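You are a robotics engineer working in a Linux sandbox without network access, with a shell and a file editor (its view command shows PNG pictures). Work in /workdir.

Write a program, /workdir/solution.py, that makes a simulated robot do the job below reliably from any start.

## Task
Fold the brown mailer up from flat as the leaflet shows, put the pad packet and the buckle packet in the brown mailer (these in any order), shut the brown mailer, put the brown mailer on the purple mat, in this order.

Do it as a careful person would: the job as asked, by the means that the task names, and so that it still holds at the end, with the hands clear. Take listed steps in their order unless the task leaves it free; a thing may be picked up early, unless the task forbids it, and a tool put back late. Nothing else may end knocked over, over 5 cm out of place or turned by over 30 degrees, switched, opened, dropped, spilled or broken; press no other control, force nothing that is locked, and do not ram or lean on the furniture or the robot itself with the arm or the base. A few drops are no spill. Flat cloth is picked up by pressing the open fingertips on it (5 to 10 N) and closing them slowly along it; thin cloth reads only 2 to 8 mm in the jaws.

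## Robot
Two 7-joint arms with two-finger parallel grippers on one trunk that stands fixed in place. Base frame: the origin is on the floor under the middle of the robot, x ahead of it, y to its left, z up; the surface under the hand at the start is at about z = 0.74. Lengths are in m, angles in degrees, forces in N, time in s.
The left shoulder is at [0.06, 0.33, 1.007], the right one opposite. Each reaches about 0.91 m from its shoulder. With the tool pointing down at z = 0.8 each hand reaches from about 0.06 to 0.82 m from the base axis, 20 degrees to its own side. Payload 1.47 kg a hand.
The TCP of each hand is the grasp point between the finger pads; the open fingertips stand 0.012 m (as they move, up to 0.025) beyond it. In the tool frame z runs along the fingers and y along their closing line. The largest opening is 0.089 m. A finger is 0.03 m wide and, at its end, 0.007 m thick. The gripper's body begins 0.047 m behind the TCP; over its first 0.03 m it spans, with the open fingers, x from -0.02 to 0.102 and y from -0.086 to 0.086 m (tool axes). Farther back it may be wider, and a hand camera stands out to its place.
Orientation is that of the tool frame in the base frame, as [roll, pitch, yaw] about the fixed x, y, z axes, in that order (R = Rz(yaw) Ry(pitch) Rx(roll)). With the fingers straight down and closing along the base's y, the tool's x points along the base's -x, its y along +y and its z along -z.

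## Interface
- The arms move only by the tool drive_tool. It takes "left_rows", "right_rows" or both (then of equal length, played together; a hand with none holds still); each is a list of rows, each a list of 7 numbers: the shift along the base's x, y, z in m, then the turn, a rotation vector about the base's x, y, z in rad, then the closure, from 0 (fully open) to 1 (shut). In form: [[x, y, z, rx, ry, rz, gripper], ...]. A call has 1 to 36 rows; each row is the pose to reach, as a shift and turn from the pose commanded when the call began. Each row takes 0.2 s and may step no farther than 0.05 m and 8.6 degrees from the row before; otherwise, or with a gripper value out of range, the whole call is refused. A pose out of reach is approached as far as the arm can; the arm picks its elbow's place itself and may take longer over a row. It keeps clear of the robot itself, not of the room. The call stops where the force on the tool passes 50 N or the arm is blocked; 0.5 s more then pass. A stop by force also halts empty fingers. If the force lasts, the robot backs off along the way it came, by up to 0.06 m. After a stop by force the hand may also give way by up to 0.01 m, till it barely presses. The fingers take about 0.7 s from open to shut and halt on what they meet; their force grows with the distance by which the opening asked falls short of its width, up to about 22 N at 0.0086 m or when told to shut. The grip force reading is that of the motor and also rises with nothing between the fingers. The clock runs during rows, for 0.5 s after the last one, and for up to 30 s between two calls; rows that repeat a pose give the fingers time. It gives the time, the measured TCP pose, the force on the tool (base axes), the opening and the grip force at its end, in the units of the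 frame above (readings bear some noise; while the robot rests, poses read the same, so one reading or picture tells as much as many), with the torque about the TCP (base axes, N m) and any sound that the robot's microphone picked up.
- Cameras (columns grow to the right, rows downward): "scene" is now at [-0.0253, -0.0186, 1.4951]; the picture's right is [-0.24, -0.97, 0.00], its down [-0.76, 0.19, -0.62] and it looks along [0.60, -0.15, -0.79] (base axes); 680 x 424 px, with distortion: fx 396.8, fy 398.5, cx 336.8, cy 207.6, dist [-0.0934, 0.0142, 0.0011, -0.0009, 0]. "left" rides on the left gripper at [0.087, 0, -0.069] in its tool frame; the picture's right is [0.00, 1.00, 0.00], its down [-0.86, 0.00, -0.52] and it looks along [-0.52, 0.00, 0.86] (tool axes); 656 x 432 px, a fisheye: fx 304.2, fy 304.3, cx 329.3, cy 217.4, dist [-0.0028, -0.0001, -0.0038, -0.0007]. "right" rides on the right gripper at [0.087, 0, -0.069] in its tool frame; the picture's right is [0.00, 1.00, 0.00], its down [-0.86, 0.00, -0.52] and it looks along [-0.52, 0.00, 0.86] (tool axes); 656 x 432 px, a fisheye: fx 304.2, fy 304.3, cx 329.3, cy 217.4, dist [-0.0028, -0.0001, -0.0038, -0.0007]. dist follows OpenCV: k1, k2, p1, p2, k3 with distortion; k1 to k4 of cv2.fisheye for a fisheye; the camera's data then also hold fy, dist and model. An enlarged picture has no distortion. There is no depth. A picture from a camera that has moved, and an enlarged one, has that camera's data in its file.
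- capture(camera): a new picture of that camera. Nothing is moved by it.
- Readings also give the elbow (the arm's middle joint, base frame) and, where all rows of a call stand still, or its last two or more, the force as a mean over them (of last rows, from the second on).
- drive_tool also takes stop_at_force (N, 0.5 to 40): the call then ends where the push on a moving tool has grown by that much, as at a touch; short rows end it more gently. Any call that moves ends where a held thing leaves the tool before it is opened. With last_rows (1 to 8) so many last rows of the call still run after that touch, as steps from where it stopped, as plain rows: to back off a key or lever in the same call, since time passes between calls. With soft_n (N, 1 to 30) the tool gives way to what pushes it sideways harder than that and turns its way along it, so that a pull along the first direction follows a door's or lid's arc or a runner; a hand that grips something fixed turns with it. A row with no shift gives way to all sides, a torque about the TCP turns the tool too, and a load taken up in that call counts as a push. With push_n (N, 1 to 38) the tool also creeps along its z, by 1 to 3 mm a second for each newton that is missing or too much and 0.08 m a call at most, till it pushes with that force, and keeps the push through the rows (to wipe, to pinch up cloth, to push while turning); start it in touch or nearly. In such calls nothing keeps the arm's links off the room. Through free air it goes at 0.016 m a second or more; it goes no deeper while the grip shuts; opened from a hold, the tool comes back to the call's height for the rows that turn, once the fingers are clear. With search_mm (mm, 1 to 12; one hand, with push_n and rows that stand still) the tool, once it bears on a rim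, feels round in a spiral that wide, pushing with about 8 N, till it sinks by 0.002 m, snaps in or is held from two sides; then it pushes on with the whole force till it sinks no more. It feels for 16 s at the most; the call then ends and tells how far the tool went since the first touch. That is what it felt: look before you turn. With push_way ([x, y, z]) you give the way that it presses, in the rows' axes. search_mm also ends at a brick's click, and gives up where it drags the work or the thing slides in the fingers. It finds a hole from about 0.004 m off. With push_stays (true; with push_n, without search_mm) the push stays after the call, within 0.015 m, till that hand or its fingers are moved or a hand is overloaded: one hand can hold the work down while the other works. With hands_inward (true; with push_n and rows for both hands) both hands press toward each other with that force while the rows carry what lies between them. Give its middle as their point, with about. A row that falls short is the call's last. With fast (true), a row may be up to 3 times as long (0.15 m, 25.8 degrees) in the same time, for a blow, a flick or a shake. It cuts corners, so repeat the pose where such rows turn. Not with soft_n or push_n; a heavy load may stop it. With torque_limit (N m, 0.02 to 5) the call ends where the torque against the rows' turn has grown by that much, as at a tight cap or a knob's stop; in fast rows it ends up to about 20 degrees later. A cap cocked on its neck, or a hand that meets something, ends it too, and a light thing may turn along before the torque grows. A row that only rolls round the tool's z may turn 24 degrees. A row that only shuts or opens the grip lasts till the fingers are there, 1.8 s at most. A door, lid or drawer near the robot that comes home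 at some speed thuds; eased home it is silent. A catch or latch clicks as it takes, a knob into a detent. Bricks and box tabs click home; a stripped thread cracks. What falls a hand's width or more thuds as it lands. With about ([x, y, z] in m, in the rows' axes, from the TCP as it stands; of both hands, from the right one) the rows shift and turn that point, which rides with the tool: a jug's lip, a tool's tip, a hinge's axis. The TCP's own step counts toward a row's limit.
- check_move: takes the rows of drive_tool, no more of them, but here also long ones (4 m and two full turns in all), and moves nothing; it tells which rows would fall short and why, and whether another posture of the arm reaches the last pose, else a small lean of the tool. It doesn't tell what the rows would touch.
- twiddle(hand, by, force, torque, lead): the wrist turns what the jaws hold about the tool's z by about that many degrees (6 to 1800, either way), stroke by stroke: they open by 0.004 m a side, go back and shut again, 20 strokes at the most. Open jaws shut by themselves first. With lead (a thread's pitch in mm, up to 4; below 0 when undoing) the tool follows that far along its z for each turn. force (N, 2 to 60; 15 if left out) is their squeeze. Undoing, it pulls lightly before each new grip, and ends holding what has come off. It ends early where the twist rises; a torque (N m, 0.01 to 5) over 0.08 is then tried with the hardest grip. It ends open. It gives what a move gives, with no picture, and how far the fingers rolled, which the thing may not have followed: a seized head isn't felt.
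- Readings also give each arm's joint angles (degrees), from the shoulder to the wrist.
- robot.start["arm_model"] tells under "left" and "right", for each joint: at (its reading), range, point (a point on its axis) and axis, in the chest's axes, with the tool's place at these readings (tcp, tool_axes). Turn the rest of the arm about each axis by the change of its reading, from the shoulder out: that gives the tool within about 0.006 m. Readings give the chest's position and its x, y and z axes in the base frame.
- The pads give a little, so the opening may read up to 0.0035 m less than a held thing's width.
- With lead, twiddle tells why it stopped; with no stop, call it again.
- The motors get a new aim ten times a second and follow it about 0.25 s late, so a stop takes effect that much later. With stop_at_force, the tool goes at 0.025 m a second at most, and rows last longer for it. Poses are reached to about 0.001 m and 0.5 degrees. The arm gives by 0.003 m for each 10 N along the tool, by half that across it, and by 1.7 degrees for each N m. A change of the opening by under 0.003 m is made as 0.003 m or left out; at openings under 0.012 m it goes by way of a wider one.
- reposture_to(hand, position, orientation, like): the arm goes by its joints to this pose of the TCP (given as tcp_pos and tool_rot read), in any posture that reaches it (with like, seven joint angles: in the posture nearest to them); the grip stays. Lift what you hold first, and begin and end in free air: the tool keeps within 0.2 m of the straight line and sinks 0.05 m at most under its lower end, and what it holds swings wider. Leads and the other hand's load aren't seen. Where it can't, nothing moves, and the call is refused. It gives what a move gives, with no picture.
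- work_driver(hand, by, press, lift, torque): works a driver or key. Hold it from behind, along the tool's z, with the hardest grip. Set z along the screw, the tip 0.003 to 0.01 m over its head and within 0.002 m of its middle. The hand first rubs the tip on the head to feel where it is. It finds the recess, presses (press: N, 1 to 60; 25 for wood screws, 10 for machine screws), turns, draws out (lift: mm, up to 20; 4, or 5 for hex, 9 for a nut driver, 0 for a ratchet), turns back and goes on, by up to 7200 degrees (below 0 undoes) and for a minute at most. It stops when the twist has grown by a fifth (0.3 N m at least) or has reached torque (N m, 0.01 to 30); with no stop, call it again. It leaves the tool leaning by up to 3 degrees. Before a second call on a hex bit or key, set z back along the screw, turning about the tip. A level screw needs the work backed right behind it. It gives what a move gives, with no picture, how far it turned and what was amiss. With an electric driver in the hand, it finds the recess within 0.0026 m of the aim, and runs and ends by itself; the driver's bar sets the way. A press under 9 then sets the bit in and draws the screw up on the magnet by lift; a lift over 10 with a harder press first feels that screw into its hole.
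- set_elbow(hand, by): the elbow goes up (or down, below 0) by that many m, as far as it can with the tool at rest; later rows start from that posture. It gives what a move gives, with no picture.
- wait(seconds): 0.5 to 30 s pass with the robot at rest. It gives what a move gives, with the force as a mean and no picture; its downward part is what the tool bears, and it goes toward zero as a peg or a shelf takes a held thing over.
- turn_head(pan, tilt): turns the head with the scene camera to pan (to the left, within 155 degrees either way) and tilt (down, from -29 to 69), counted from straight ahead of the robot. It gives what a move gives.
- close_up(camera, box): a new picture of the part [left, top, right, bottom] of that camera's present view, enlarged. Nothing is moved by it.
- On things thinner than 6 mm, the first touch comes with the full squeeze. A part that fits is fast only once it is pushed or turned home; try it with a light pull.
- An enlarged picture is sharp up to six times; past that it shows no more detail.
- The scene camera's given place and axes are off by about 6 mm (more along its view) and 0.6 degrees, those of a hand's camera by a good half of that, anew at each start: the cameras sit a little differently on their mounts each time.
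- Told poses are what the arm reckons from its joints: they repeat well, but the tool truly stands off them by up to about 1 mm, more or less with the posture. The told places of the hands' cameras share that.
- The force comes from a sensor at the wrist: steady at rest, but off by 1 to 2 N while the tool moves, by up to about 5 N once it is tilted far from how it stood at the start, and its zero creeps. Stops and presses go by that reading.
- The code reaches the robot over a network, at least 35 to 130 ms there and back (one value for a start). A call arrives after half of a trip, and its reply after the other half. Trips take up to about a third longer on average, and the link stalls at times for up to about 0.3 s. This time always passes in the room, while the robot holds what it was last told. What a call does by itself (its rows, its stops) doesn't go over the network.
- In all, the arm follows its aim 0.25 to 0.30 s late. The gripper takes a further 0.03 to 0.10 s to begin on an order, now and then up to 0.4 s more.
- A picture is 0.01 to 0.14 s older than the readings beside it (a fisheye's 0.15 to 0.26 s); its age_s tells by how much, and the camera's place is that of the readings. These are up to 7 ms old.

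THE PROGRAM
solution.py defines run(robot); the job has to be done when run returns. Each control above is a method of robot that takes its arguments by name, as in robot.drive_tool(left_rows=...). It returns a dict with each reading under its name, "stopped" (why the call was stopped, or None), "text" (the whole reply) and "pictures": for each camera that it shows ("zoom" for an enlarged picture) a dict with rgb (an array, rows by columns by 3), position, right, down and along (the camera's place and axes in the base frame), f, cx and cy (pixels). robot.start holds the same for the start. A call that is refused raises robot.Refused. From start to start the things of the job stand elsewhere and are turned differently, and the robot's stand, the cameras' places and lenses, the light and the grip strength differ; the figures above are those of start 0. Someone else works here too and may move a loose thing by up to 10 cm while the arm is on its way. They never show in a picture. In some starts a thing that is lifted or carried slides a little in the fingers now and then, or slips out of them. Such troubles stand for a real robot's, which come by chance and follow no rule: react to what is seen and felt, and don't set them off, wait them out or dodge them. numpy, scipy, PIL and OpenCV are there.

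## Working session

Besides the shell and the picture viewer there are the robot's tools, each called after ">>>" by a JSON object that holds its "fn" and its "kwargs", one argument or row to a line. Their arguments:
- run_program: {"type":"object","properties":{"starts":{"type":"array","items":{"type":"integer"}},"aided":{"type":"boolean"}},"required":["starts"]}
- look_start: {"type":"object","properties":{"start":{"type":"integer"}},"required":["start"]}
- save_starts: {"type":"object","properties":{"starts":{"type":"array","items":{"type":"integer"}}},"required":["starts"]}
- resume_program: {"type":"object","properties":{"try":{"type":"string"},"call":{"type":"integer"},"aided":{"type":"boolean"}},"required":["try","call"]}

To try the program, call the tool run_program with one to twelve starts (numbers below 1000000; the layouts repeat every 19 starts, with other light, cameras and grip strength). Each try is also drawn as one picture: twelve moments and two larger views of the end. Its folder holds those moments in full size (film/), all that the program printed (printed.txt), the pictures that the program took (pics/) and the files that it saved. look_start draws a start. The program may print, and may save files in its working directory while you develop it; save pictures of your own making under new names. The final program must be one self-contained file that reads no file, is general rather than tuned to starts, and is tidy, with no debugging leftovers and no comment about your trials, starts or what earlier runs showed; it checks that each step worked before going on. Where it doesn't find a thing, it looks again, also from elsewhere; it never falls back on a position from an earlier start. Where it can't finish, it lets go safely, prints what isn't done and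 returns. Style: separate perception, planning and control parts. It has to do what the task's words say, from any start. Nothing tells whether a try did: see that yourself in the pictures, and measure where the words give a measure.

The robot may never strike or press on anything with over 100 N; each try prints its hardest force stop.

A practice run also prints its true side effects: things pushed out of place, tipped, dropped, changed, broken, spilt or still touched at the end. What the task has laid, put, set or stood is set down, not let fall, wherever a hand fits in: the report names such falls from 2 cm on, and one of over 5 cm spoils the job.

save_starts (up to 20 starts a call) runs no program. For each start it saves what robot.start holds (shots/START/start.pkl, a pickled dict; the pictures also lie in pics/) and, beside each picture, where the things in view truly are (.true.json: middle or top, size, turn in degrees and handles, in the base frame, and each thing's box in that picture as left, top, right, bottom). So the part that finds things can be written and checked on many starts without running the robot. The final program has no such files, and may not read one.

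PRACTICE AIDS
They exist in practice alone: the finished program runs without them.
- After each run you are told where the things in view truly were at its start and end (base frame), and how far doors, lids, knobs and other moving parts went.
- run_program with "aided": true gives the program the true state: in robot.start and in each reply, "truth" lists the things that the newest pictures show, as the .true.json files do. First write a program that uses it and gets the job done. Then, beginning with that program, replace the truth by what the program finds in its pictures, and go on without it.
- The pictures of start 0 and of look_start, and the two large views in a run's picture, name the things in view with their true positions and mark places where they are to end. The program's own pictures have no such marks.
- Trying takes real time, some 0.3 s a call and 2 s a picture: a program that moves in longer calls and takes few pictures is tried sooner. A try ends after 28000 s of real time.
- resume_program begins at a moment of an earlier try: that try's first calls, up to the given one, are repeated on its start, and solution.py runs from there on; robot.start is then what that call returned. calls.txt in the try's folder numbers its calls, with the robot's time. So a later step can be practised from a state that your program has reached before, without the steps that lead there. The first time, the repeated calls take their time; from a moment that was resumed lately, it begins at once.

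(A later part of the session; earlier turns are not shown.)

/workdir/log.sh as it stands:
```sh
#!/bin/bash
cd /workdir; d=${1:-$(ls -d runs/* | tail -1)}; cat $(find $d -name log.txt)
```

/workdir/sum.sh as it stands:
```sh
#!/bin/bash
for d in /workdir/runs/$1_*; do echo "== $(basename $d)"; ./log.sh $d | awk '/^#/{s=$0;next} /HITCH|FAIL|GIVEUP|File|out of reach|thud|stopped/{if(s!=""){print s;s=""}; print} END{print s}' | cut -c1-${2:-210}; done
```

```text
truly, at the end (base frame, m): brown mailer middle [0.52, -0.4, 0.743], turned -89.0 degrees; pad packet middle [0.525, -0.373, 0.753], turned 1.0 degrees; brown mailer front wall middle [0.468, -0.401, 0.772], turned to 89.3 degrees (shut 90.0, open 0.0); brown mailer tuck flap middle [0.471, -0.401, 0.771], turned to 88.3 degrees (shut 90.0, open 0.0); brown mailer lid middle [0.52, -0.4, 0.798], turned to 91.2 degrees (shut 90.0, open 0.0); brown mailer right wall top middle [0.521, -0.486, 0.8], turned to 92.8 degrees (shut 90.0, open 0.0); brown mailer right front ear middle [0.491, -0.486, 0.771], turned to 89.5 degrees (shut 90.0, open 0.0); brown mailer left wall top middle [0.519, -0.315, 0.8], turned to 92.6 degrees (shut 90.0, open 0.0); brown mailer right lid wing middle [0.522, -0.478, 0.778], turned to 88.9 degrees (shut 90.0, open 0.0); brown mailer right inner wall middle [0.521, -0.482, 0.772], turned to 86.5 degrees (shut 90.0, open 0.0); brown mailer right outer wall middle [0.521, -0.489, 0.772], turned to 89.5 degrees (shut 90.0, open 0.0); brown mailer left front ear middle [0.489, -0.316, 0.771], turned to 89.6 degrees (shut 90.0, open 0.0); brown mailer left lid wing middle [0.52, -0.323, 0.778], turned to 88.9 degrees (shut 90.0, open 0.0); brown mailer left inner wall middle [0.519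, -0.319, 0.773], turned to 86.7 degrees (shut 90.0, open 0.0); brown mailer left outer wall middle [0.519, -0.312, 0.772], turned to 89.5 degrees (shut 90.0, open 0.0); brown mailer back wall middle [0.571, -0.4, 0.772], turned to 91.1 degrees (shut 90.0, open 0.0)
truly, parts that move: brown mailer right lid wing turns from 90 (shut) to 0 (open) degrees: 0 at the start, -7.3 to 152.9 on the way, 88.9 at the end; brown mailer left front ear turns from 90 (shut) to 0 (open) degrees: -0 at the start, -61 to 161.5 on the way, 89.6 at the end; brown mailer right back ear turns from 90 (shut) to 0 (open) degrees: 0 at the start, -47.7 to 152.8 on the way, 89.5 at the end; brown mailer front wall turns from 90 (shut) to 0 (open) degrees: 0 at the start, 0 to 155.7 on the way, 89.3 at the end; brown mailer lid turns from 90 (shut) to 0 (open) degrees: -0 at the start, -3.8 to 91.3 on the way, 91.2 at the end; brown mailer right wall top turns from 90 (shut) to 0 (open) degrees: -0 at the start, -0 to 94.3 on the way, 92.8 at the end; brown mailer right inner wall turns from 90 (shut) to 0 (open) degrees: -0 at the start, -0 to 109.8 on the way, 86.5 at the end; brown mailer right outer wall turns from 90 (shut) to 0 (open) degrees: -0 at the start, -0 to 90.4 on the way, 89.5 at the end

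start 82: the program ran to its end; ended at 818 s after 402 calls; force stops 0; side effects: none; picture: runs/071_start82/film.png
truly, at the start (base frame, m): brown mailer middle [0.514, 0.032, 0.741], turned -69.0 degrees; pad packet middle [0.437, 0.315, 0.748], turned -147.0 degrees; brown mailer inside top [0.518, 0.033, 0.743], turned -69.0 degrees; buckle packet middle [0.588, 0.303, 0.748], turned -27.0 degrees; purple mat top [0.57, -0.35, 0.742], turned -90.0 degrees; brown mailer left inner wall middle [0.45, 0.2, 0.741], turned to -0.0 degrees (shut 90.0, open 0.0); brown mailer left wall top middle [0.461, 0.171, 0.741], turned to -0.0 degrees (shut 90.0, open 0.0); brown mailer left outer wall middle [0.473, 0.141, 0.741], turned to -0.0 degrees (shut 90.0, open 0.0); brown mailer right front ear middle [0.479, -0.096, 0.741], turned to -0.0 degrees (shut 90.0, open 0.0); brown mailer left front ear middle [0.403, 0.104, 0.741], turned to -0.0 degrees (shut 90.0, open 0.0); brown mailer left back ear middle [0.549, 0.16, 0.741], turned to 0.0 degrees (shut 90.0, open 0.0); brown mailer right outer wall middle [0.556, -0.077, 0.741], turned to -0.0 degrees (shut 90.0, open 0.0); brown mailer right wall top middle [0.567, -0.107, 0.741], turned to -0.0 degrees (shut 90.0, open 0.0); brown mailer front wall middle [0.44, 0.004, 0.741], turned to 0.0 degrees (shut 90.0, open 0.0); brown mailer right inner wall middle [0.578, -0.136, 0.741], turned to -0.0 degrees (shut 90.0, open 0.0); brown mailer left lid wing middle [0.628, 0.18, 0.741], turned to 0.0 degrees (shut 90.0, open 0.0)
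truly, at the end (base frame, m): brown mailer middle [0.575, -0.35, 0.743], turned -90.0 degrees; pad packet middle [0.578, -0.325, 0.753], turned 0.0 degrees; brown mailer front wall middle [0.523, -0.35, 0.772], turned to 89.3 degrees (shut 90.0, open 0.0); brown mailer tuck flap middle [0.526, -0.35, 0.771], turned to 88.4 degrees (shut 90.0, open 0.0); brown mailer right wall top middle [0.576, -0.435, 0.8], turned to 92.3 degrees (shut 90.0, open 0.0); brown mailer right front ear middle [0.546, -0.435, 0.771], turned to 89.5 degrees (shut 90.0, open 0.0); brown mailer lid middle [0.576, -0.35, 0.799], turned to 91.1 degrees (shut 90.0, open 0.0); brown mailer right lid wing middle [0.577, -0.427, 0.778], turned to 88.9 degrees (shut 90.0, open 0.0); brown mailer right inner wall middle [0.576, -0.431, 0.773], turned to 87.0 degrees (shut 90.0, open 0.0); brown mailer right outer wall middle [0.576, -0.439, 0.772], turned to 89.5 degrees (shut 90.0, open 0.0); brown mailer left wall top middle [0.575, -0.265, 0.8], turned to 93.0 degrees (shut 90.0, open 0.0); brown mailer left front ear middle [0.545, -0.265, 0.771], turned to 89.6 degrees (shut 90.0, open 0.0); brown mailer left lid wing middle [0.576, -0.273, 0.778], turned to 89.1 degrees (shut 90.0, open 0.0); brown mailer left inner wall middle [0.575, -0.269, 0.772], turned to 86.3 degrees (shut 90.0, open 0.0); brown mailer left outer wall middle [0.575, -0.261, 0.772], turned to 89.5 degrees (shut 90.0, open 0.0); brown mailer back wall middle [0.626, -0.35, 0.772], turned to 91.1 degrees (shut 90.0, open 0.0)
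truly, parts that move: brown mailer left inner wall turns from 90 (shut) to 0 (open) degrees: -0 at the start, -0 to 109.1 on the way, 86.3 at the end; brown mailer left wall top turns from 90 (shut) to 0 (open) degrees: -0 at the start, -0.6 to 94.7 on the way, 93 at the end; brown mailer left outer wall turns from 90 (shut) to 0 (open) degrees: -0 at the start, -0.2 to 90.4 on the way, 89.5 at the end; brown mailer right front ear turns from 90 (shut) to 0 (open) degrees: -0 at the start, -65.4 to 159.6 on the way, 89.5 at the end; brown mailer left front ear turns from 90 (shut) to 0 (open) degrees: -0 at the start, -65.4 to 160.4 on the way, 89.6 at the end; brown mailer left back ear turns from 90 (shut) to 0 (open) degrees: 0 at the start, -54.8 to 158 on the way, 89.5 at the end; brown mailer right outer wall turns from 90 (shut) to 0 (open) degrees: -0 at the start, -0 to 90.5 on the way, 89.5 at the end; brown mailer right wall top turns from 90 (shut) to 0 (open) degrees: -0 at the start, -0 to 94.1 on the way, 92.3 at the end

start 83: the program ran to its end; ended at 873 s after 432 calls; force stops 0; side effects: none; picture: runs/071_start83/film.png
truly, at the start (base frame, m): brown mailer middle [0.567, -0.083, 0.741], turned -63.0 degrees; pad packet middle [0.835, 0.209, 0.748], turned -152.0 degrees; brown mailer inside top [0.571, -0.081, 0.743], turned -63.0 degrees; buckle packet middle [0.601, 0.33, 0.748], turned -140.0 degrees; purple mat top [0.62, -0.45, 0.742], turned -90.0 degrees; lamp box middle [0.51, 0.671, 0.761], turned -3.0 degrees; pad box middle [0.51, 0.759, 0.756], turned -2.0 degrees; header sign middle [0.69, 0.695, 0.785], turned 0.0 degrees; brown mailer front wall middle [0.496, -0.119, 0.741], turned to 0.0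 degrees (shut 90.0, open 0.0); brown mailer right front ear middle [0.546, -0.214, 0.741], turned to -0.0 degrees (shut 90.0, open 0.0); brown mailer left front ear middle [0.448, -0.023, 0.741], turned to -0.0 degrees (shut 90.0, open 0.0); brown mailer right outer wall middle [0.62, -0.187, 0.741], turned to -0.0 degrees (shut 90.0, open 0.0); brown mailer right wall top middle [0.635, -0.215, 0.741], turned to -0.0 degrees (shut 90.0, open 0.0); brown mailer right inner wall middle [0.649, -0.243, 0.741], turned to -0.0 degrees (shut 90.0, open 0.0); brown mailer left outer wall middle [0.514, 0.021, 0.741], turned to -0.0 degrees (shut 90.0, open 0.0); brown mailer left wall top middle [0.499, 0.049, 0.741], turned to -0.0 degrees (shut 90.0, open 0.0)
truly, at the end (base frame, m): brown mailer middle [0.609, -0.438, 0.743], turned -89.0 degrees; pad packet middle [0.618, -0.411, 0.753], turned 1.0 degrees; brown mailer inside top [0.613, -0.438, 0.745], turned -89.0 degrees; purple mat top [0.62, -0.45, 0.742], turned -90.0 degrees; brown mailer front wall middle [0.557, -0.439, 0.772], turned to 89.3 degrees (shut 90.0, open 0.0); brown mailer tuck flap middle [0.56, -0.439, 0.771], turned to 88.4 degrees (shut 90.0, open 0.0); brown mailer lid middle [0.61, -0.438, 0.798], turned to 91.2 degrees (shut 90.0, open 0.0); brown mailer left front ear middle [0.579, -0.354, 0.771], turned to 89.6 degrees (shut 90.0, open 0.0); brown mailer left wall top middle [0.608, -0.353, 0.8], turned to 92.4 degrees (shut 90.0, open 0.0); brown mailer right front ear middle [0.581, -0.524, 0.771], turned to 89.7 degrees (shut 90.0, open 0.0); brown mailer right wall top middle [0.61, -0.524, 0.8], turned to 92.4 degrees (shut 90.0, open 0.0); brown mailer left lid wing middle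 [0.609, -0.361, 0.778], turned to 88.9 degrees (shut 90.0, open 0.0); brown mailer left inner wall middle [0.608, -0.357, 0.773], turned to 86.9 degrees (shut 90.0, open 0.0); brown mailer right lid wing middle [0.611, -0.515, 0.778], turned to 90.2 degrees (shut 90.0, open 0.0); brown mailer left outer wall middle [0.608, -0.35, 0.772], turned to 89.5 degrees (shut 90.0, open 0.0); brown mailer right inner wall middle [0.61, -0.52, 0.773], turned to 86.8 degrees (shut 90.0, open 0.0)
truly, parts that move: brown mailer front wall turns from 90 (shut) to 0 (open) degrees: 0 at the start, -0.1 to 156.4 on the way, 89.3 at the end; brown mailer right front ear turns from 90 (shut) to 0 (open) degrees: -0 at the start, -63.4 to 161.1 on the way, 89.7 at the end; brown mailer left front ear turns from 90 (shut) to 0 (open) degrees: -0 at the start, -63.4 to 160.7 on the way, 89.6 at the end; brown mailer right outer wall turns from 90 (shut) to 0 (open) degrees: -0 at the start, -0 to 90.4 on the way, 89.5 at the end; brown mailer right wall top turns from 90 (shut) to 0 (open) degrees: -0 at the start, -0 to 94.2 on the way, 92.4 at the end; brown mailer right inner wall turns from 90 (shut) to 0 (open) degrees: -0 at the start, -0 to 109.6 on the way, 86.8 at the end; brown mailer left outer wall turns from 90 (shut) to 0 (open) degrees: -0 at the start, -3.5 to 90.4 on the way, 89.5 at the end; brown mailer left wall top turns from 90 (shut) to 0 (open) degrees: -0 at the start, -0.6 to 94.2 on the way, 92.4 at the end

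start 84: the program ran to its end; ended at 878 s after 432 calls; force stops 0; side effects: none; picture: runs/071_start84/film.png
truly, at the start (base frame, m): brown mailer middle [0.43, -0.156, 0.742], turned -60.0 degrees; pad packet middle [0.345, 0.15, 0.748], turned 4.0 degrees; brown mailer inside top [0.434, -0.154, 0.743], turned -60.0 degrees; buckle packet middle [0.55, 0.197, 0.748], turned -36.0 degrees; purple mat top [0.47, -0.45, 0.742], turned -90.0 degrees; brown mailer right inner wall middle [0.52, -0.311, 0.743], turned to 0.0 degrees (shut 90.0, open 0.0); brown mailer right wall top middle [0.505, -0.285, 0.743], turned to 0.0 degrees (shut 90.0, open 0.0); brown mailer right front ear middle [0.416, -0.288, 0.742], turned to -0.0 degrees (shut 90.0, open 0.0); brown mailer right outer wall middle [0.489, -0.257, 0.742], turned to 1.1 degrees (shut 90.0, open 0.0); brown mailer left lid wing middle [0.518, 0.008, 0.742], turned to 0.0 degrees (shut 90.0, open 0.0); brown mailer left back ear middle [0.444, -0.024, 0.742], turned to 0.0 degrees (shut 90.0, open 0.0); brown mailer left inner wall middle [0.34, 0.0, 0.742], turned to 0.0 degrees (shut 90.0, open 0.0); brown mailer left wall top middle [0.355, -0.027, 0.742], turned to 0.0 degrees (shut 90.0, open 0.0); brown mailer left outer wall middle [0.371, -0.055, 0.742], turned to 0.0 degrees (shut 90.0, open 0.0); brown mailer right back ear middle [0.552, -0.209, 0.742], turned to -0.0 degrees (shut 90.0, open 0.0); brown mailer lid middle [0.567, -0.076, 0.742], turned to -0.0 degrees (shut 90.0, open 0.0)
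truly, at the end (base frame, m): brown mailer middle [0.474, -0.451, 0.743], turned -89.0 degrees; pad packet middle [0.478, -0.423, 0.753], turned -179.0 degrees; brown mailer lid middle [0.474, -0.451, 0.798], turned to 91.2 degrees (shut 90.0, open 0.0); brown mailer front wall middle [0.422, -0.451, 0.772], turned to 89.3 degrees (shut 90.0, open 0.0); brown mailer tuck flap middle [0.425, -0.451, 0.771], turned to 88.3 degrees (shut 90.0, open 0.0); brown mailer left wall top middle [0.473, -0.365, 0.8], turned to 92.4 degrees (shut 90.0, open 0.0); brown mailer left front ear middle [0.444, -0.366, 0.771], turned to 89.5 degrees (shut 90.0, open 0.0); brown mailer right wall top middle [0.474, -0.536, 0.8], turned to 92.1 degrees (shut 90.0, open 0.0); brown mailer left lid wing middle [0.474, -0.373, 0.778], turned to 88.9 degrees (shut 90.0, open 0.0); brown mailer left inner wall middle [0.473, -0.369, 0.773], turned to 86.9 degrees (shut 90.0, open 0.0); brown mailer left outer wall middle [0.473, -0.362, 0.772], turned to 89.5 degrees (shut 90.0, open 0.0); brown mailer right lid wing middle [0.475, -0.528, 0.778], turned to 88.9 degrees (shut 90.0, open 0.0); brown mailer right inner wall middle [0.474, -0.532, 0.773], turned to 87.1 degrees (shut 90.0, open 0.0); brown mailer right outer wall middle [0.475, -0.539, 0.772], turned to 89.5 degrees (shut 90.0, open 0.0); brown mailer back wall middle [0.525, -0.45, 0.772], turned to 91.1 degrees (shut 90.0, open 0.0); lamp box middle [0.36, 0.671, 0.761], turned -3.0 degrees
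truly, parts that move: brown mailer right inner wall turns from 90 (shut) to 0 (open) degrees: 0 at the start, 0 to 109.7 on the way, 87.1 at the end; brown mailer right wall top turns from 90 (shut) to 0 (open) degrees: 0 at the start, 0 to 94.2 on the way, 92.1 at the end; brown mailer right front ear turns from 90 (shut) to 0 (open) degrees: -0 at the start, -63.9 to 158.2 on the way, 89.4 at the end; brown mailer right outer wall turns from 90 (shut) to 0 (open) degrees: 1.1 at the start, -0 to 90.6 on the way, 89.5 at the end; brown mailer left lid wing turns from 90 (shut) to 0 (open) degrees: 0 at the start, 0 to 154.4 on the way, 88.9 at the end; brown mailer left back ear turns from 90 (shut) to 0 (open) degrees: 0 at the start, -72.9 to 157.9 on the way, 89.5 at the end; brown mailer left inner wall turns from 90 (shut) to 0 (open) degrees: 0 at the start, 0 to 109.3 on the way, 86.9 at the end; brown mailer left wall top turns from 90 (shut) to 0 (open) degrees: 0 at the start, -0.6 to 94.2 on the way, 92.4 at the end

start 85: the program ran to its end; ended at 803 s after 396 calls; force stops 0; side effects: none; picture: runs/071_start85/film.png
truly, at the start (base frame, m): brown mailer middle [0.458, -0.076, 0.741], turned -19.0 degrees; pad packet middle [0.355, 0.307, 0.748], turned 22.0 degrees; brown mailer inside top [0.46, -0.072, 0.743], turned -19.0 degrees; buckle packet middle [0.64, 0.28, 0.748], turned 134.0 degrees; purple mat top [0.47, -0.35, 0.742], turned -90.0 degrees; brown mailer front wall middle [0.432, -0.151, 0.741], turned to 0.0 degrees (shut 90.0, open 0.0); brown mailer right front ear middle [0.534, -0.185, 0.741], turned to -0.0 degrees (shut 90.0, open 0.0); brown mailer left front ear middle [0.331, -0.115,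 0.741], turned to -0.0 degrees (shut 90.0, open 0.0); brown mailer right outer wall middle [0.569, -0.114, 0.741], turned to -0.0 degrees (shut 90.0, open 0.0); brown mailer left outer wall middle [0.348, -0.037, 0.741], turned to -0.0 degrees (shut 90.0, open 0.0); brown mailer back wall middle [0.485, 0.0, 0.741], turned to -0.0 degrees (shut 90.0, open 0.0); brown mailer right wall top middle [0.599, -0.125, 0.741], turned to -0.0 degrees (shut 90.0, open 0.0); brown mailer left wall top middle [0.318, -0.027, 0.741], turned to -0.0 degrees (shut 90.0, open 0.0); brown mailer right back ear middle [0.586, -0.037, 0.741], turned to 0.0 degrees (shut 90.0, open 0.0); brown mailer left back ear middle [0.383, 0.034, 0.741], turned to 0.0 degrees (shut 90.0, open 0.0); brown mailer right inner wall middle [0.628, -0.135, 0.741], turned to -0.0 degrees (shut 90.0, open 0.0)
truly, at the end (base frame, m): brown mailer middle [0.471, -0.35, 0.743], turned -90.0 degrees; pad packet middle [0.475, -0.323, 0.753], turned -180.0 degrees; brown mailer right wall top middle [0.471, -0.435, 0.8], turned to 92.9 degrees (shut 90.0, open 0.0); brown mailer right front ear middle [0.442, -0.435, 0.771], turned to 89.6 degrees (shut 90.0, open 0.0); brown mailer lid middle [0.471, -0.35, 0.798], turned to 91.2 degrees (shut 90.0, open 0.0); brown mailer front wall middle [0.419, -0.35, 0.772], turned to 89.3 degrees (shut 90.0, open 0.0); brown mailer tuck flap middle [0.422, -0.35, 0.771], turned to 88.4 degrees (shut 90.0, open 0.0); brown mailer right lid wing middle [0.472, -0.427, 0.778], turned to 88.9 degrees (shut 90.0, open 0.0); brown mailer right inner wall middle [0.471, -0.431, 0.772], turned to 86.3 degrees (shut 90.0, open 0.0); brown mailer right outer wall middle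 [0.472, -0.439, 0.772], turned to 89.5 degrees (shut 90.0, open 0.0); brown mailer left wall top middle [0.47, -0.265, 0.8], turned to 92.7 degrees (shut 90.0, open 0.0); brown mailer back wall middle [0.522, -0.35, 0.772], turned to 91.1 degrees (shut 90.0, open 0.0); brown mailer left front ear middle [0.441, -0.265, 0.771], turned to 89.6 degrees (shut 90.0, open 0.0); brown mailer left lid wing middle [0.471, -0.273, 0.778], turned to 89.0 degrees (shut 90.0, open 0.0); brown mailer left inner wall middle [0.47, -0.269, 0.773], turned to 86.6 degrees (shut 90.0, open 0.0); brown mailer left outer wall middle [0.47, -0.261, 0.772], turned to 89.5 degrees (shut 90.0, open 0.0)
truly, parts that move: brown mailer front wall turns from 90 (shut) to 0 (open) degrees: 0 at the start, 0 to 154.6 on the way, 89.3 at the end; brown mailer right front ear turns from 90 (shut) to 0 (open) degrees: -0 at the start, -57.5 to 160.7 on the way, 89.6 at the end; brown mailer left front ear turns from 90 (shut) to 0 (open) degrees: -0 at the start, -57.5 to 160.4 on the way, 89.6 at the end; brown mailer right outer wall turns from 90 (shut) to 0 (open) degrees: -0 at the start, -0 to 90.4 on the way, 89.5 at the end; brown mailer left outer wall turns from 90 (shut) to 0 (open) degrees: -0 at the start, -0.1 to 90.4 on the way, 89.5 at the end; brown mailer back wall turns from 90 (shut) to 0 (open) degrees: -0 at the start, -0 to 154.8 on the way, 91.1 at the end; brown mailer right wall top turns from 90 (shut) to 0 (open) degrees: -0 at the start, -0 to 94.8 on the way, 92.9 at the end; brown mailer left wall top turns from 90 (shut) to 0 (open) degrees: -0 at the start, -0.6 to 94.5 on the way, 92.7 at the end

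start 87: the program ran to its end; ended at 770 s after 392 calls; force stops 0; side effects: none; picture: runs/071_start87/film.png
truly, at the start (base frame, m): brown mailer middle [0.52, -0.035, 0.741], turned -118.0 degrees; pad packet middle [0.529, 0.342, 0.748], turned 41.0 degrees; brown mailer inside top [0.523, -0.037, 0.743], turned -118.0 degrees; buckle packet middle [0.42, 0.247, 0.748], turned -129.0 degrees; purple mat top [0.57, -0.35, 0.742], turned -90.0 degrees; brown mailer right outer wall middle [0.465, -0.139, 0.741], turned to -0.0 degrees (shut 90.0, open 0.0); brown mailer right wall top middle [0.45, -0.167, 0.741], turned to -0.0 degrees (shut 90.0, open 0.0); brown mailer right front ear middle [0.4, -0.094, 0.741], turned to -0.0 degrees (shut 90.0, open 0.0); brown mailer right inner wall middle [0.436, -0.194, 0.741], turned to -0.0 degrees (shut 90.0, open 0.0); brown mailer right back ear middle [0.539, -0.167, 0.741], turned to 0.0 degrees (shut 90.0, open 0.0); brown mailer front wall middle [0.449, 0.002, 0.741], turned to 0.0 degrees (shut 90.0, open 0.0); brown mailer back wall middle [0.591, -0.073, 0.741], turned to -0.0 degrees (shut 90.0, open 0.0); brown mailer right lid wing middle [0.615, -0.196, 0.741], turned to 0.0 degrees (shut 90.0, open 0.0); brown mailer lid middle [0.66, -0.109, 0.741], turned to -0.0 degrees (shut 90.0, open 0.0); brown mailer left front ear middle [0.5, 0.096, 0.741], turned to -0.0 degrees (shut 90.0, open 0.0); brown mailer left outer wall middle [0.574, 0.068, 0.741], turned to -0.0 degrees (shut 90.0, open 0.0)
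truly, at the end (base frame, m): brown mailer middle [0.572, -0.35, 0.743], turned -90.0 degrees; pad packet middle [0.576, -0.325, 0.753], turned 0.0 degrees; brown mailer front wall middle [0.52, -0.35, 0.772], turned to 89.3 degrees (shut 90.0, open 0.0); brown mailer tuck flap middle [0.523, -0.35, 0.771], turned to 88.4 degrees (shut 90.0, open 0.0); brown mailer right wall top middle [0.573, -0.435, 0.8], turned to 92.4 degrees (shut 90.0, open 0.0); brown mailer right front ear middle [0.543, -0.435, 0.771], turned to 89.4 degrees (shut 90.0, open 0.0); brown mailer lid middle [0.573, -0.35, 0.798], turned to 91.2 degrees (shut 90.0, open 0.0); brown mailer right lid wing middle [0.574, -0.427, 0.778], turned to 88.9 degrees (shut 90.0, open 0.0); brown mailer right inner wall middle [0.573, -0.431, 0.773], turned to 86.9 degrees (shut 90.0, open 0.0); brown mailer right outer wall middle [0.573, -0.439, 0.772], turned to 89.5 degrees (shut 90.0, open 0.0); brown mailer left wall top middle [0.571, -0.265, 0.8], turned to 92.4 degrees (shut 90.0, open 0.0); brown mailer left front ear middle [0.542, -0.265, 0.771], turned to 89.7 degrees (shut 90.0, open 0.0); brown mailer left lid wing middle [0.572, -0.273, 0.778], turned to 89.4 degrees (shut 90.0, open 0.0); brown mailer left inner wall middle [0.571, -0.269, 0.773], turned to 86.8 degrees (shut 90.0, open 0.0); brown mailer left outer wall middle [0.571, -0.261, 0.772], turned to 89.5 degrees (shut 90.0, open 0.0); brown mailer back wall middle [0.623, -0.35, 0.772], turned to 91.1 degrees (shut 90.0, open 0.0)
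truly, parts that move: brown mailer right outer wall turns from 90 (shut) to 0 (open) degrees: -0 at the start, -0 to 90.5 on the way, 89.5 at the end; brown mailer right wall top turns from 90 (shut) to 0 (open) degrees: -0 at the start, -0 to 94.1 on the way, 92.4 at the end; brown mailer right front ear turns from 90 (shut) to 0 (open) degrees: -0 at the start, -65.3 to 158.6 on the way, 89.4 at the end; brown mailer right inner wall turns from 90 (shut) to 0 (open) degrees: -0 at the start, -0 to 110.1 on the way, 86.9 at the end; brown mailer right back ear turns from 90 (shut) to 0 (open) degrees: 0 at the start, -51.5 to 153.8 on the way, 89.5 at the end; brown mailer front wall turns from 90 (shut) to 0 (open) degrees: 0 at the start, -0.1 to 157 on the way, 89.3 at the end; brown mailer back wall turns from 90 (shut) to 0 (open) degrees: -0 at the start, -0 to 155.3 on the way, 91.1 at the end; brown mailer right lid wing turns from 90 (shut) to 0 (open) degrees: 0 at the start, -10.7 to 152.1 on the way, 88.9 at the end

start 89: the program ran to its end; ended at 445 s after 211 calls; force stops 0; side effects: none; picture: runs/071_start89/film.png
truly, at the start (base frame, m): brown mailer middle [0.478, -0.043, 0.741], turned -170.0 degrees; pad packet middle [0.414, 0.206, 0.748], turned -100.0 degrees; brown mailer inside top [0.479, -0.047, 0.743], turned -170.0 degrees; buckle packet middle [0.575, 0.192, 0.748], turned -61.0 degrees; purple mat top [0.52, -0.45, 0.742], turned -90.0 degrees; brown mailer tuck flap middle [0.518, -0.273, 0.741], turned to -0.0 degrees (shut 90.0, open 0.0); brown mailer lid middle [0.505, -0.199, 0.741], turned to -0.0 degrees (shut 90.0, open 0.0); brown mailer right lid wing middle [0.409, -0.216, 0.741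], turned to 0.0 degrees (shut 90.0, open 0.0); brown mailer back wall middle [0.492, -0.122, 0.741], turned to -0.0 degrees (shut 90.0, open 0.0); brown mailer right back ear middle [0.386, -0.139, 0.741], turned to 0.0 degrees (shut 90.0, open 0.0); brown mailer left lid wing middle [0.602, -0.183, 0.741], turned to 0.0 degrees (shut 90.0, open 0.0); brown mailer left back ear middle [0.598, -0.102, 0.741], turned to 0.0 degrees (shut 90.0, open 0.0); brown mailer right outer wall middle [0.363, -0.063, 0.741], turned to -0.0 degrees (shut 90.0, open 0.0); brown mailer front wall middle [0.465, 0.036, 0.741], turned to 0.0 degrees (shut 90.0, open 0.0); brown mailer right wall top middle [0.332, -0.068, 0.741], turned to -0.0 degrees (shut 90.0, open 0.0); brown mailer right front ear middle [0.359, 0.016, 0.741], turned to -0.0 degrees (shut 90.0, open 0.0)
truly, at the end (base frame, m): brown mailer middle [0.443, 0.005, 0.76], turned -95.0 degrees; pad packet middle [0.455, 0.296, 0.748], turned -101.0 degrees; brown mailer inside top [0.447, 0.005, 0.76], turned -95.0 degrees; buckle packet middle [0.604, 0.277, 0.748], turned -62.0 degrees; purple mat top [0.52, -0.45, 0.742], turned -90.0 degrees; brown mailer left front ear middle [0.401, 0.113, 0.807], turned to -29.6 degrees (shut 90.0, open 0.0); brown mailer right front ear middle [0.384, -0.095, 0.807], turned to -29.6 degrees (shut 90.0, open 0.0); brown mailer right inner wall middle [0.428, -0.174, 0.76], turned to 0.0 degrees (shut 90.0, open 0.0); brown mailer left inner wall middle [0.457, 0.184, 0.76], turned to 0.4 degrees (shut 90.0, open 0.0); brown mailer right wall top middle [0.431, -0.143, 0.76], turned to -0.0 degrees (shut 90.0, open 0.0); brown mailer left wall top middle [0.455, 0.153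, 0.76], turned to -0.4 degrees (shut 90.0, open 0.0); brown mailer right outer wall middle [0.433, -0.112, 0.76], turned to 0.0 degrees (shut 90.0, open 0.0); brown mailer left outer wall middle [0.452, 0.122, 0.76], turned to 0.3 degrees (shut 90.0, open 0.0); brown mailer right back ear middle [0.509, -0.108, 0.742], turned to 0.2 degrees (shut 90.0, open 0.0); brown mailer front wall middle [0.403, 0.008, 0.804], turned to 88.1 degrees (shut 90.0, open 0.0); brown mailer left back ear middle [0.526, 0.106, 0.742], turned to 0.0 degrees (shut 90.0, open 0.0)
truly, parts that move: brown mailer tuck flap turns from 90 (shut) to 0 (open) degrees: -0 at the start, -0 to 0.5 on the way, 0.2 at the end; brown mailer lid turns from 90 (shut) to 0 (open) degrees: -0 at the start, -2 to 11.8 on the way, 0.4 at the end; brown mailer right lid wing turns from 90 (shut) to 0 (open) degrees: 0 at the start, -0.3 to 0.7 on the way, -0.1 at the end; brown mailer back wall turns from 90 (shut) to 0 (open) degrees: -0 at the start, -0 to 79.6 on the way, 19.9 at the end; brown mailer right back ear turns from 90 (shut) to 0 (open) degrees: 0 at the start, 0 to 0.2 on the way, 0.2 at the end; brown mailer left lid wing turns from 90 (shut) to 0 (open) degrees: 0 at the start, 0 to 0.2 on the way, 0.2 at the end; brown mailer left back ear turns from 90 (shut) to 0 (open) degrees: 0 at the start, 0 to 0 on the way, 0 at the end; brown mailer right outer wall turns from 90 (shut) to 0 (open) degrees: -0 at the start, -0 to 0.2 on the way, 0 at the end
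```

```bash
cd /workdir; ./sum.sh 071 150; cat runs/071_start89/log.txt | tail -45
```

```text
== 071_start76
#412 t=855 real=1844 END
== 071_start77
#89 t=177 real=355 fold the back wall up
  #115 HITCH the back wall did not come up
  #138 ['crack', 'fold_back'] ['stopped in row 3 (right hand): the held thing left the tool; the commanded pose is now the measured one']
#400 t=813 real=1717 shut the lid
  #423 HITCH the lid is not shut
#460 t=934 real=1945 END
== 071_start78
#298 t=583 real=1161 put the pad packet in
  #311 ['set_down', 'pack'] ["stopped in row 13 (left hand): the force on the tool changed by as much as was asked; the commanded pose now lies on the
#398 t=784 real=1588 END
== 071_start79
#89 t=164 real=307 fold the back wall up
  #108 HITCH the pad lost the flap's edge
#319 t=629 real=1232 put the pad packet in
  #325 HITCH the pad packet is not where it was
#429 t=842 real=1695 END
== 071_start80
#275 t=547 real=1115 put the buckle packet in
  #282 HITCH the buckle packet is not where it was
#402 t=796 real=1629 END
== 071_start81
#399 t=785 real=1652 END
== 071_start82
#288 t=586 real=1157 put the pad packet in
  #299 ['pack'] ['stopped in row 17 (left hand): the held thing left the tool; the commanded pose is now the measured one']
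  #299 HITCH the load slipped from the fingers
#402 t=817 real=1635 END
== 071_start83
#101 t=218 real=420 fold the back wall up
  #120 HITCH the pad lost the flap's edge
#432 t=873 real=1771 END
== 071_start84
#22 t=38 real=81 lay the blank out
  #28 HITCH the pad packet is not where it was
#111 t=220 real=422 fold the back wall up
  #134 HITCH the back wall did not come up
#432 t=878 real=1761 END
== 071_start85
#262 t=539 real=1098 put the buckle packet in
  #274 ['pack'] ['stopped in row 20 (left hand): the held thing left the tool; the commanded pose is now the measured one']
  #274 HITCH the load slipped from the fingers
#396 t=802 real=1642 END
== 071_start87
#392 t=770 real=1559 END
== 071_start89
#106 t=210 real=430 fold the back wall up
  #126 HITCH the pad lost the flap's edge
  #149 ['crack', 'fold_back'] ['stopped in row 3 (right hand): the held thing left the tool; the commanded pose is now the measured one']
  #178 HITCH the back wall does not stand
  #194 ['crack', 'fold_back'] ['stopped in row 3 (right hand): the held thing left the tool; the commanded pose is now the measured one']
  #197 HITCH the pad lost the flap's edge
  #207 TRACK FAIL 0.152 err -0.3,-0.9,0.7
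  #211 HITCH the mailer is not where it was
GIVEUP the mailer is not where it was

#0 t=0 real=0 look the bench over
  #6 find 54.2,478.2,-81.0 err 11.0,0.1,-0.8
  #20 seen 0.75
  #20 calib True err -1.6,0.2,-0.3
#23 t=40 real=77 lay the blank out
  #24 find 40.8,479.5,-80.4 err -2.3,1.4,-0.2
  #26 packet pad scene 0.87 err -2.4,0.1,0.0
  #29 packet pad left 0.67 err 0.4,-1.4,-1.0
  #39 packet buckle scene 0.81 err -1.3,0.1,2.0
  #42 packet buckle left 0.84 err 1.4,-0.7,-1.0
  #52 find 40.8,479.3,-80.4 err -2.2,1.1,-0.2
  #63 find -5.6,460.2,0.6 err -2.2,1.5,-0.1
#63 t=130 real=274 measure the blank
  #64 find -5.6,460.1,0.6 err -2.3,1.5,-0.1
  #78 seen 0.80
  #78 calib True err -0.3,-0.1,0.0
#78 t=153 real=316 fold the front wall up
  #80 track 0.003 err -0.5,-0.2,0.1
  #86 track 0.003 err -0.1,-0.0,0.1
  #106 read 92 {'fron': 89, 'LFE': -30, 'RFE': -30}
#106 t=210 real=430 fold the back wall up
  #107 read 0 {'back': 0, 'LBE': 0, 'RBE': 0}
  #109 track 0.006 err -0.3,-0.7,-0.3
  #115 track 0.004 err -0.4,-0.4,-0.2
  #126 HITCH the pad lost the flap's edge
  #134 read 0 {'back': 0, 'LBE': 0, 'RBE': 0}
  #136 track 0.007 err -0.4,-0.3,0.0
  #142 track 0.004 err -0.1,-0.2,0.1
  #149 ['crack', 'fold_back'] ['stopped in row 3 (right hand): the held thing left the tool; the commanded pose is now the measured one']
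  #178 read 20 {'back': 31, 'LBE': 0, 'RBE': 0}
  #178 HITCH the back wall does not stand
  #179 read 20 {'back': 31, 'LBE': 0, 'RBE': 0}
  #181 track 0.031 err -0.6,-0.5,-0.1
  #187 track 0.034 err -0.5,-0.3,-0.0
  #194 ['crack', 'fold_back'] ['stopped in row 3 (right hand): the held thing left the tool; the commanded pose is now the measured one']
  #197 HITCH the pad lost the flap's edge
  #205 read 0 {'back': 20, 'LBE': 0, 'RBE': 0}
  #207 TRACK FAIL 0.152 err -0.3,-0.9,0.7
  #211 find -6.5,440.4,-4.7 err -1.6,-3.2,0.2
  #211 HITCH the mailer is not where it was
GIVEUP the mailer is not where it was
```

```bash
cd /workdir && cat src/d_control.py
```

```text
# ================================================================================================
# Control
# ================================================================================================

class Hitch(Exception):
    """A step went wrong in a way that a new try may mend."""


class GiveUp(Exception):
    """The job cannot be finished."""


def fingertip_length(gap):
    """From the TCP to the fingertips, which reach farther as the jaws shut."""
    return np.sqrt(55.0 ** 2 - (gap / 2 - 9) ** 2) - 29.9


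def tcp_of(pose):
    """A bench pose as the robot takes it: the TCP's position and axes in the base frame."""
    return to_base(pose.tip - fingertip_length(pose.gap) * pose.axes[:, 2]), BENCH_AXES @ pose.axes


class Arms:
    """Moves both hands through poses given in `frame`."""

    def __init__(self, robot):
        self.robot, self.reading, self.frame = robot, robot.start, BENCH
        self.aims = {side: self._measured(side, self.gap(side)) for side in HAND}
        self.zero = {side: np.zeros(3) for side in HAND}

    def _measured(self, side, gap):
        angles = self.reading[f"{HAND[side]}_tool_rot"]
        axes = BENCH_AXES.T @ Rotation.from_euler("xyz", angles, degrees=True).as_matrix()
        tcp = to_bench(self.reading[f"{HAND[side]}_tcp_pos"])
        return Pose(tcp + fingertip_length(gap) * axes[:, 2], axes, gap)

    def gap(self, side):
        return 1000 * self.reading[f"{HAND[side]}_finger_gap"]

    def on_wall(self, side):
        """Whether the jaws hold three layers of card."""
        return 7.5 < self.gap(side) < 12

    def aimed(self, side):
        return self.aims[side].into(self.frame)

    def relaxed(self, side):
        """The pose at which the hand would stand as it does but press on nothing."""
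        return self._measured(side, self.aims[side].gap).into(self.frame)

    def force(self, side):
        push = np.array(self.reading[f"{HAND[side]}_ft_force"]) - self.zero[side]
        return push @ BENCH_AXES @ self.frame.axes

    def tare(self, side):
        self.zero[side] = np.array(self.reading[f"{HAND[side]}_ft_force"])

    def heard(self, sound):
        return re.search(f"heard.*{sound}", self.reading["text"]) is not None

    def wait(self, seconds):
        self.reading = self.robot.wait(seconds=seconds)

    def follow(self, side, path, **manner):
        return self.move({side: path}, **manner)

    def probe(self, paths):
        """Move where the fingers should meet nothing, and stop if they do."""
        if self.move(paths, step=5, stop_at_force=8):
            raise Hitch("a finger came down on something")

    def move(self, paths, step=35, swing=8, holding=False, **options):
        """Play paths, by side, together. Tells whether a touch (stop_at_force) ended them."""
        rows = self._rows(paths, step, swing)
        while rows:
            count = 1
            while count < min(len(rows), 36) and all(
                    self.aims[side].angle_to(pose) < 170 for side, pose in rows[count].items()):
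                count += 1
            self.reading = self.robot.drive_tool(**options, **{
                f"{HAND[side]}_rows": [self._row(side, row[side]) for row in rows[:count]]
                for side in paths})
            why = self.reading["stopped"]
            if not why and "out of reach" not in self.reading["text"]:
                self.aims.update(rows[count - 1])
                rows = rows[count:]
                continue
            at_row = re.search(r"row (\d+)", why or "")
            done = min(int(at_row.group(1)), count) if at_row else count
            self._resume_from(rows[:done])
            if not why:
                if max(np.linalg.norm(self.aims[s].tip - rows[done - 1][s].tip) for s in paths) > 12:
                    raise Hitch("a pose is out of reach")
                rows = rows[done:]
            elif "left the tool" in why:
                if holding:
                    raise Hitch("the load slipped from the fingers")
                rows = rows[done - 1:]
            elif "stop_at_force" in options:
                return True
            else:
                raise Hitch(why)
        return False

    def _rows(self, paths, step, swing):
        """The paths as bench poses, with as many in between as the steps' limits call for."""
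        rows, last = [], {side: self.aims[side] for side in paths}
        for index in range(max(map(len, paths.values()))):
            goal = {side: path[min(index, len(path) - 1)].out_of(self.frame)
                    for side, path in paths.items()}
            count = int(np.ceil(max(
                max(np.linalg.norm(pose.tip - last[side].tip) / step, 1,
                    pose.angle_to(last[side]) / swing, abs(pose.gap - last[side].gap) / 25)
                for side, pose in goal.items()) - 1e-6))
            rows += [{side: last[side].toward(goal[side], (k + 1) / count) for side in paths}
                     for k in range(count)]
            last = goal
        return rows

    def _row(self, side, pose):
        (start, start_axes), (end, end_axes) = tcp_of(self.aims[side]), tcp_of(pose)
        closure = np.clip(1 - pose.gap / FULL_GAP, 0, 1)
        return np.r_[end - start, turn_between(start_axes, end_axes), closure].tolist()

    def _resume_from(self, rows):
        """After a call that fell short, take over the pose that the robot now holds."""
        for side, pose in rows[-1].items():
            measured = self._measured(side, pose.gap)
            if "row's line" in self.reading["text"]:
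                line = [self.aims[side]] + [row[side] for row in rows]
                measured = min((a.toward(b, s) for a, b in zip(line, line[1:])
                                for s in np.linspace(0, 1, 21)),
                               key=lambda p: np.linalg.norm(p.tip - measured.tip))
            self.aims[side] = measured

    def repose(self, side, pose, posture=None, frame=None):
        """Go through free air by the joints, into a known posture. The jaws stay as they are."""
        goal = pose.out_of(frame or self.frame).but(gap=self.aims[side].gap)
        for higher in (0, 8, 20):
            pose = goal.moved(z=higher)
            position, axes = tcp_of(pose)
            with suppress(self.robot.Refused):
                self.reading = self.robot.reposture_to(
                    hand=HAND[side], position=position.tolist(),
                    orientation=Rotation.from_matrix(axes).as_euler("xyz", degrees=True).tolist(),
                    like=[float(angle) for angle in posture or elbow_out(side, pose)])
                break
        else:
            raise Hitch("the arm finds no way to its next pose")
        self.aims[side] = self._measured(side, pose.gap) if self.reading["stopped"] else pose
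        if self.reading["stopped"]:
            raise Hitch(self.reading["stopped"])

    def stand_aside(self, *sides):
        """Wait beside the mailer, or out of the head's view if it is not before the robot."""
        if self.frame.near(USUAL_PLACE, 130, 45):
            self._wait_at(sides, ASIDE, self.frame._replace(yaw=0))
        else:
            self.clear_view(*sides)

    def clear_view(self, *sides):
        self._wait_at(sides, OUT_OF_VIEW, BENCH)

    def _wait_at(self, sides, pose, frame):
        """A change of posture swings the hand about, so the hand first rises along a line."""
        for side in sides:
            here, there = self.aims[side], pose.on(side).out_of(frame)
            if np.linalg.norm(there.tip - here.tip) > 10:
                if here.tip[2] < 230:
                    with suppress(Hitch):
                        self.follow(side, [here.but(*there.tip).into(self.frame)], step=45)
                self.repose(side, there, WIDE_POSTURE, BENCH)

    def retreat(self, side):
        """Open a hand where it is, draw it back and stand it aside."""
        if self.aimed(side).tip[2] < 150:
            eased = self.relaxed(side).but(gap=np.clip(self.gap(side) + 12, 25, FULL_GAP))
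            with suppress(Hitch):
                self.follow(side, [eased] * 3 + [eased.backed(90)])
        self.stand_aside(side)

    def press(self, side, pose, force):
        """Come down on a point from above and bear on it, without pushing it sideways."""
        touching = pose.moved(z=finger_reach(pose.axes, -Z, pose.gap))
        self.tare(side)
        self.follow(side, [touching.moved(z=z) for z in (25, 6, 1, -3)])
        for _ in range(3):
            felt = self.force(side)
            deeper = np.clip((force - felt[2]) / 2.2, -3, 5)
            if abs(deeper) < 1 and np.linalg.norm(felt[:2]) < 2:
                break
            yielding = felt[:2] / 2 * (1 + deeper / max(felt[2] / 2.2, 2))
            self.follow(side, [self.aimed(side).moved(*yielding, -deeper)] * 2)

    def lift(self, side, height):
        eased = self.aimed(side).but(*self.relaxed(side).tip)
        self.follow(side, [eased, eased.moved(z=4), eased.but(z=max(height, eased.tip[2] + 4))])

    def crack(self, side, peel):
        """Break the crease of a flap that lies flat, which leaves its edge off the table."""
        self.follow(side, [peel.hover(50), peel.hover(8)])
        self.tare(side)
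        inset = peel.bites[0][1] - 1.6
        self.follow(side, peel.meet(inset), step=8)
        level = self.relaxed(side).tip[2]
        for count, (angle, push) in enumerate(peel.bites + peel.bites[-1:] * 3):
            riding = self.relaxed(side).tip[2] > level + 1.2
            if count >= len(peel.bites) and not riding:
                break
            inset += np.clip((push - self.force(side) @ peel.flap.flat) / 1.6, -2, 4) * (not riding)
            self.follow(side, peel.bite(inset, angle))
        inset += min(0, peel.push / 1.6 - self.force(side) @ peel.flap.flat / 1.8)
        for quarter in range(4):
            self.follow(side, peel.lift(inset, quarter))
            push = self.force(side) @ peel.flap.along(peel.crack * (quarter + 1) / 4)
            if push < 1:
                self.lift(side, 100)
                raise Hitch("the pad lost the flap's edge")
            inset += peel.give / 4 + np.clip((peel.push - push) / 2, -1.5, 2.5)
        self.follow(side, peel.lower(inset), step=10)

    def raise_flap(self, side, peel, angle):
        """Get a pad well under the edge of a cracked flap and carry the flap up."""
        inset = 3
        self.follow(side, peel.engage(inset))
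        while self.force(side) @ peel.flap.flat < 1.5 and inset < 9:
            inset += 2
            self.follow(side, peel.engage(inset)[-2:])
        inset += np.clip((peel.push - self.force(side) @ peel.flap.flat) / 2, -1.5, 1.5)
        self.follow(side, peel.raise_to(angle, inset))

    def crease(self, side, bend, leave, seconds):
        """Overbend a panel and hold it there, so that the card takes a set."""
        self.follow(side, bend)
        self.wait(seconds)
        self.follow(side, leave)
```

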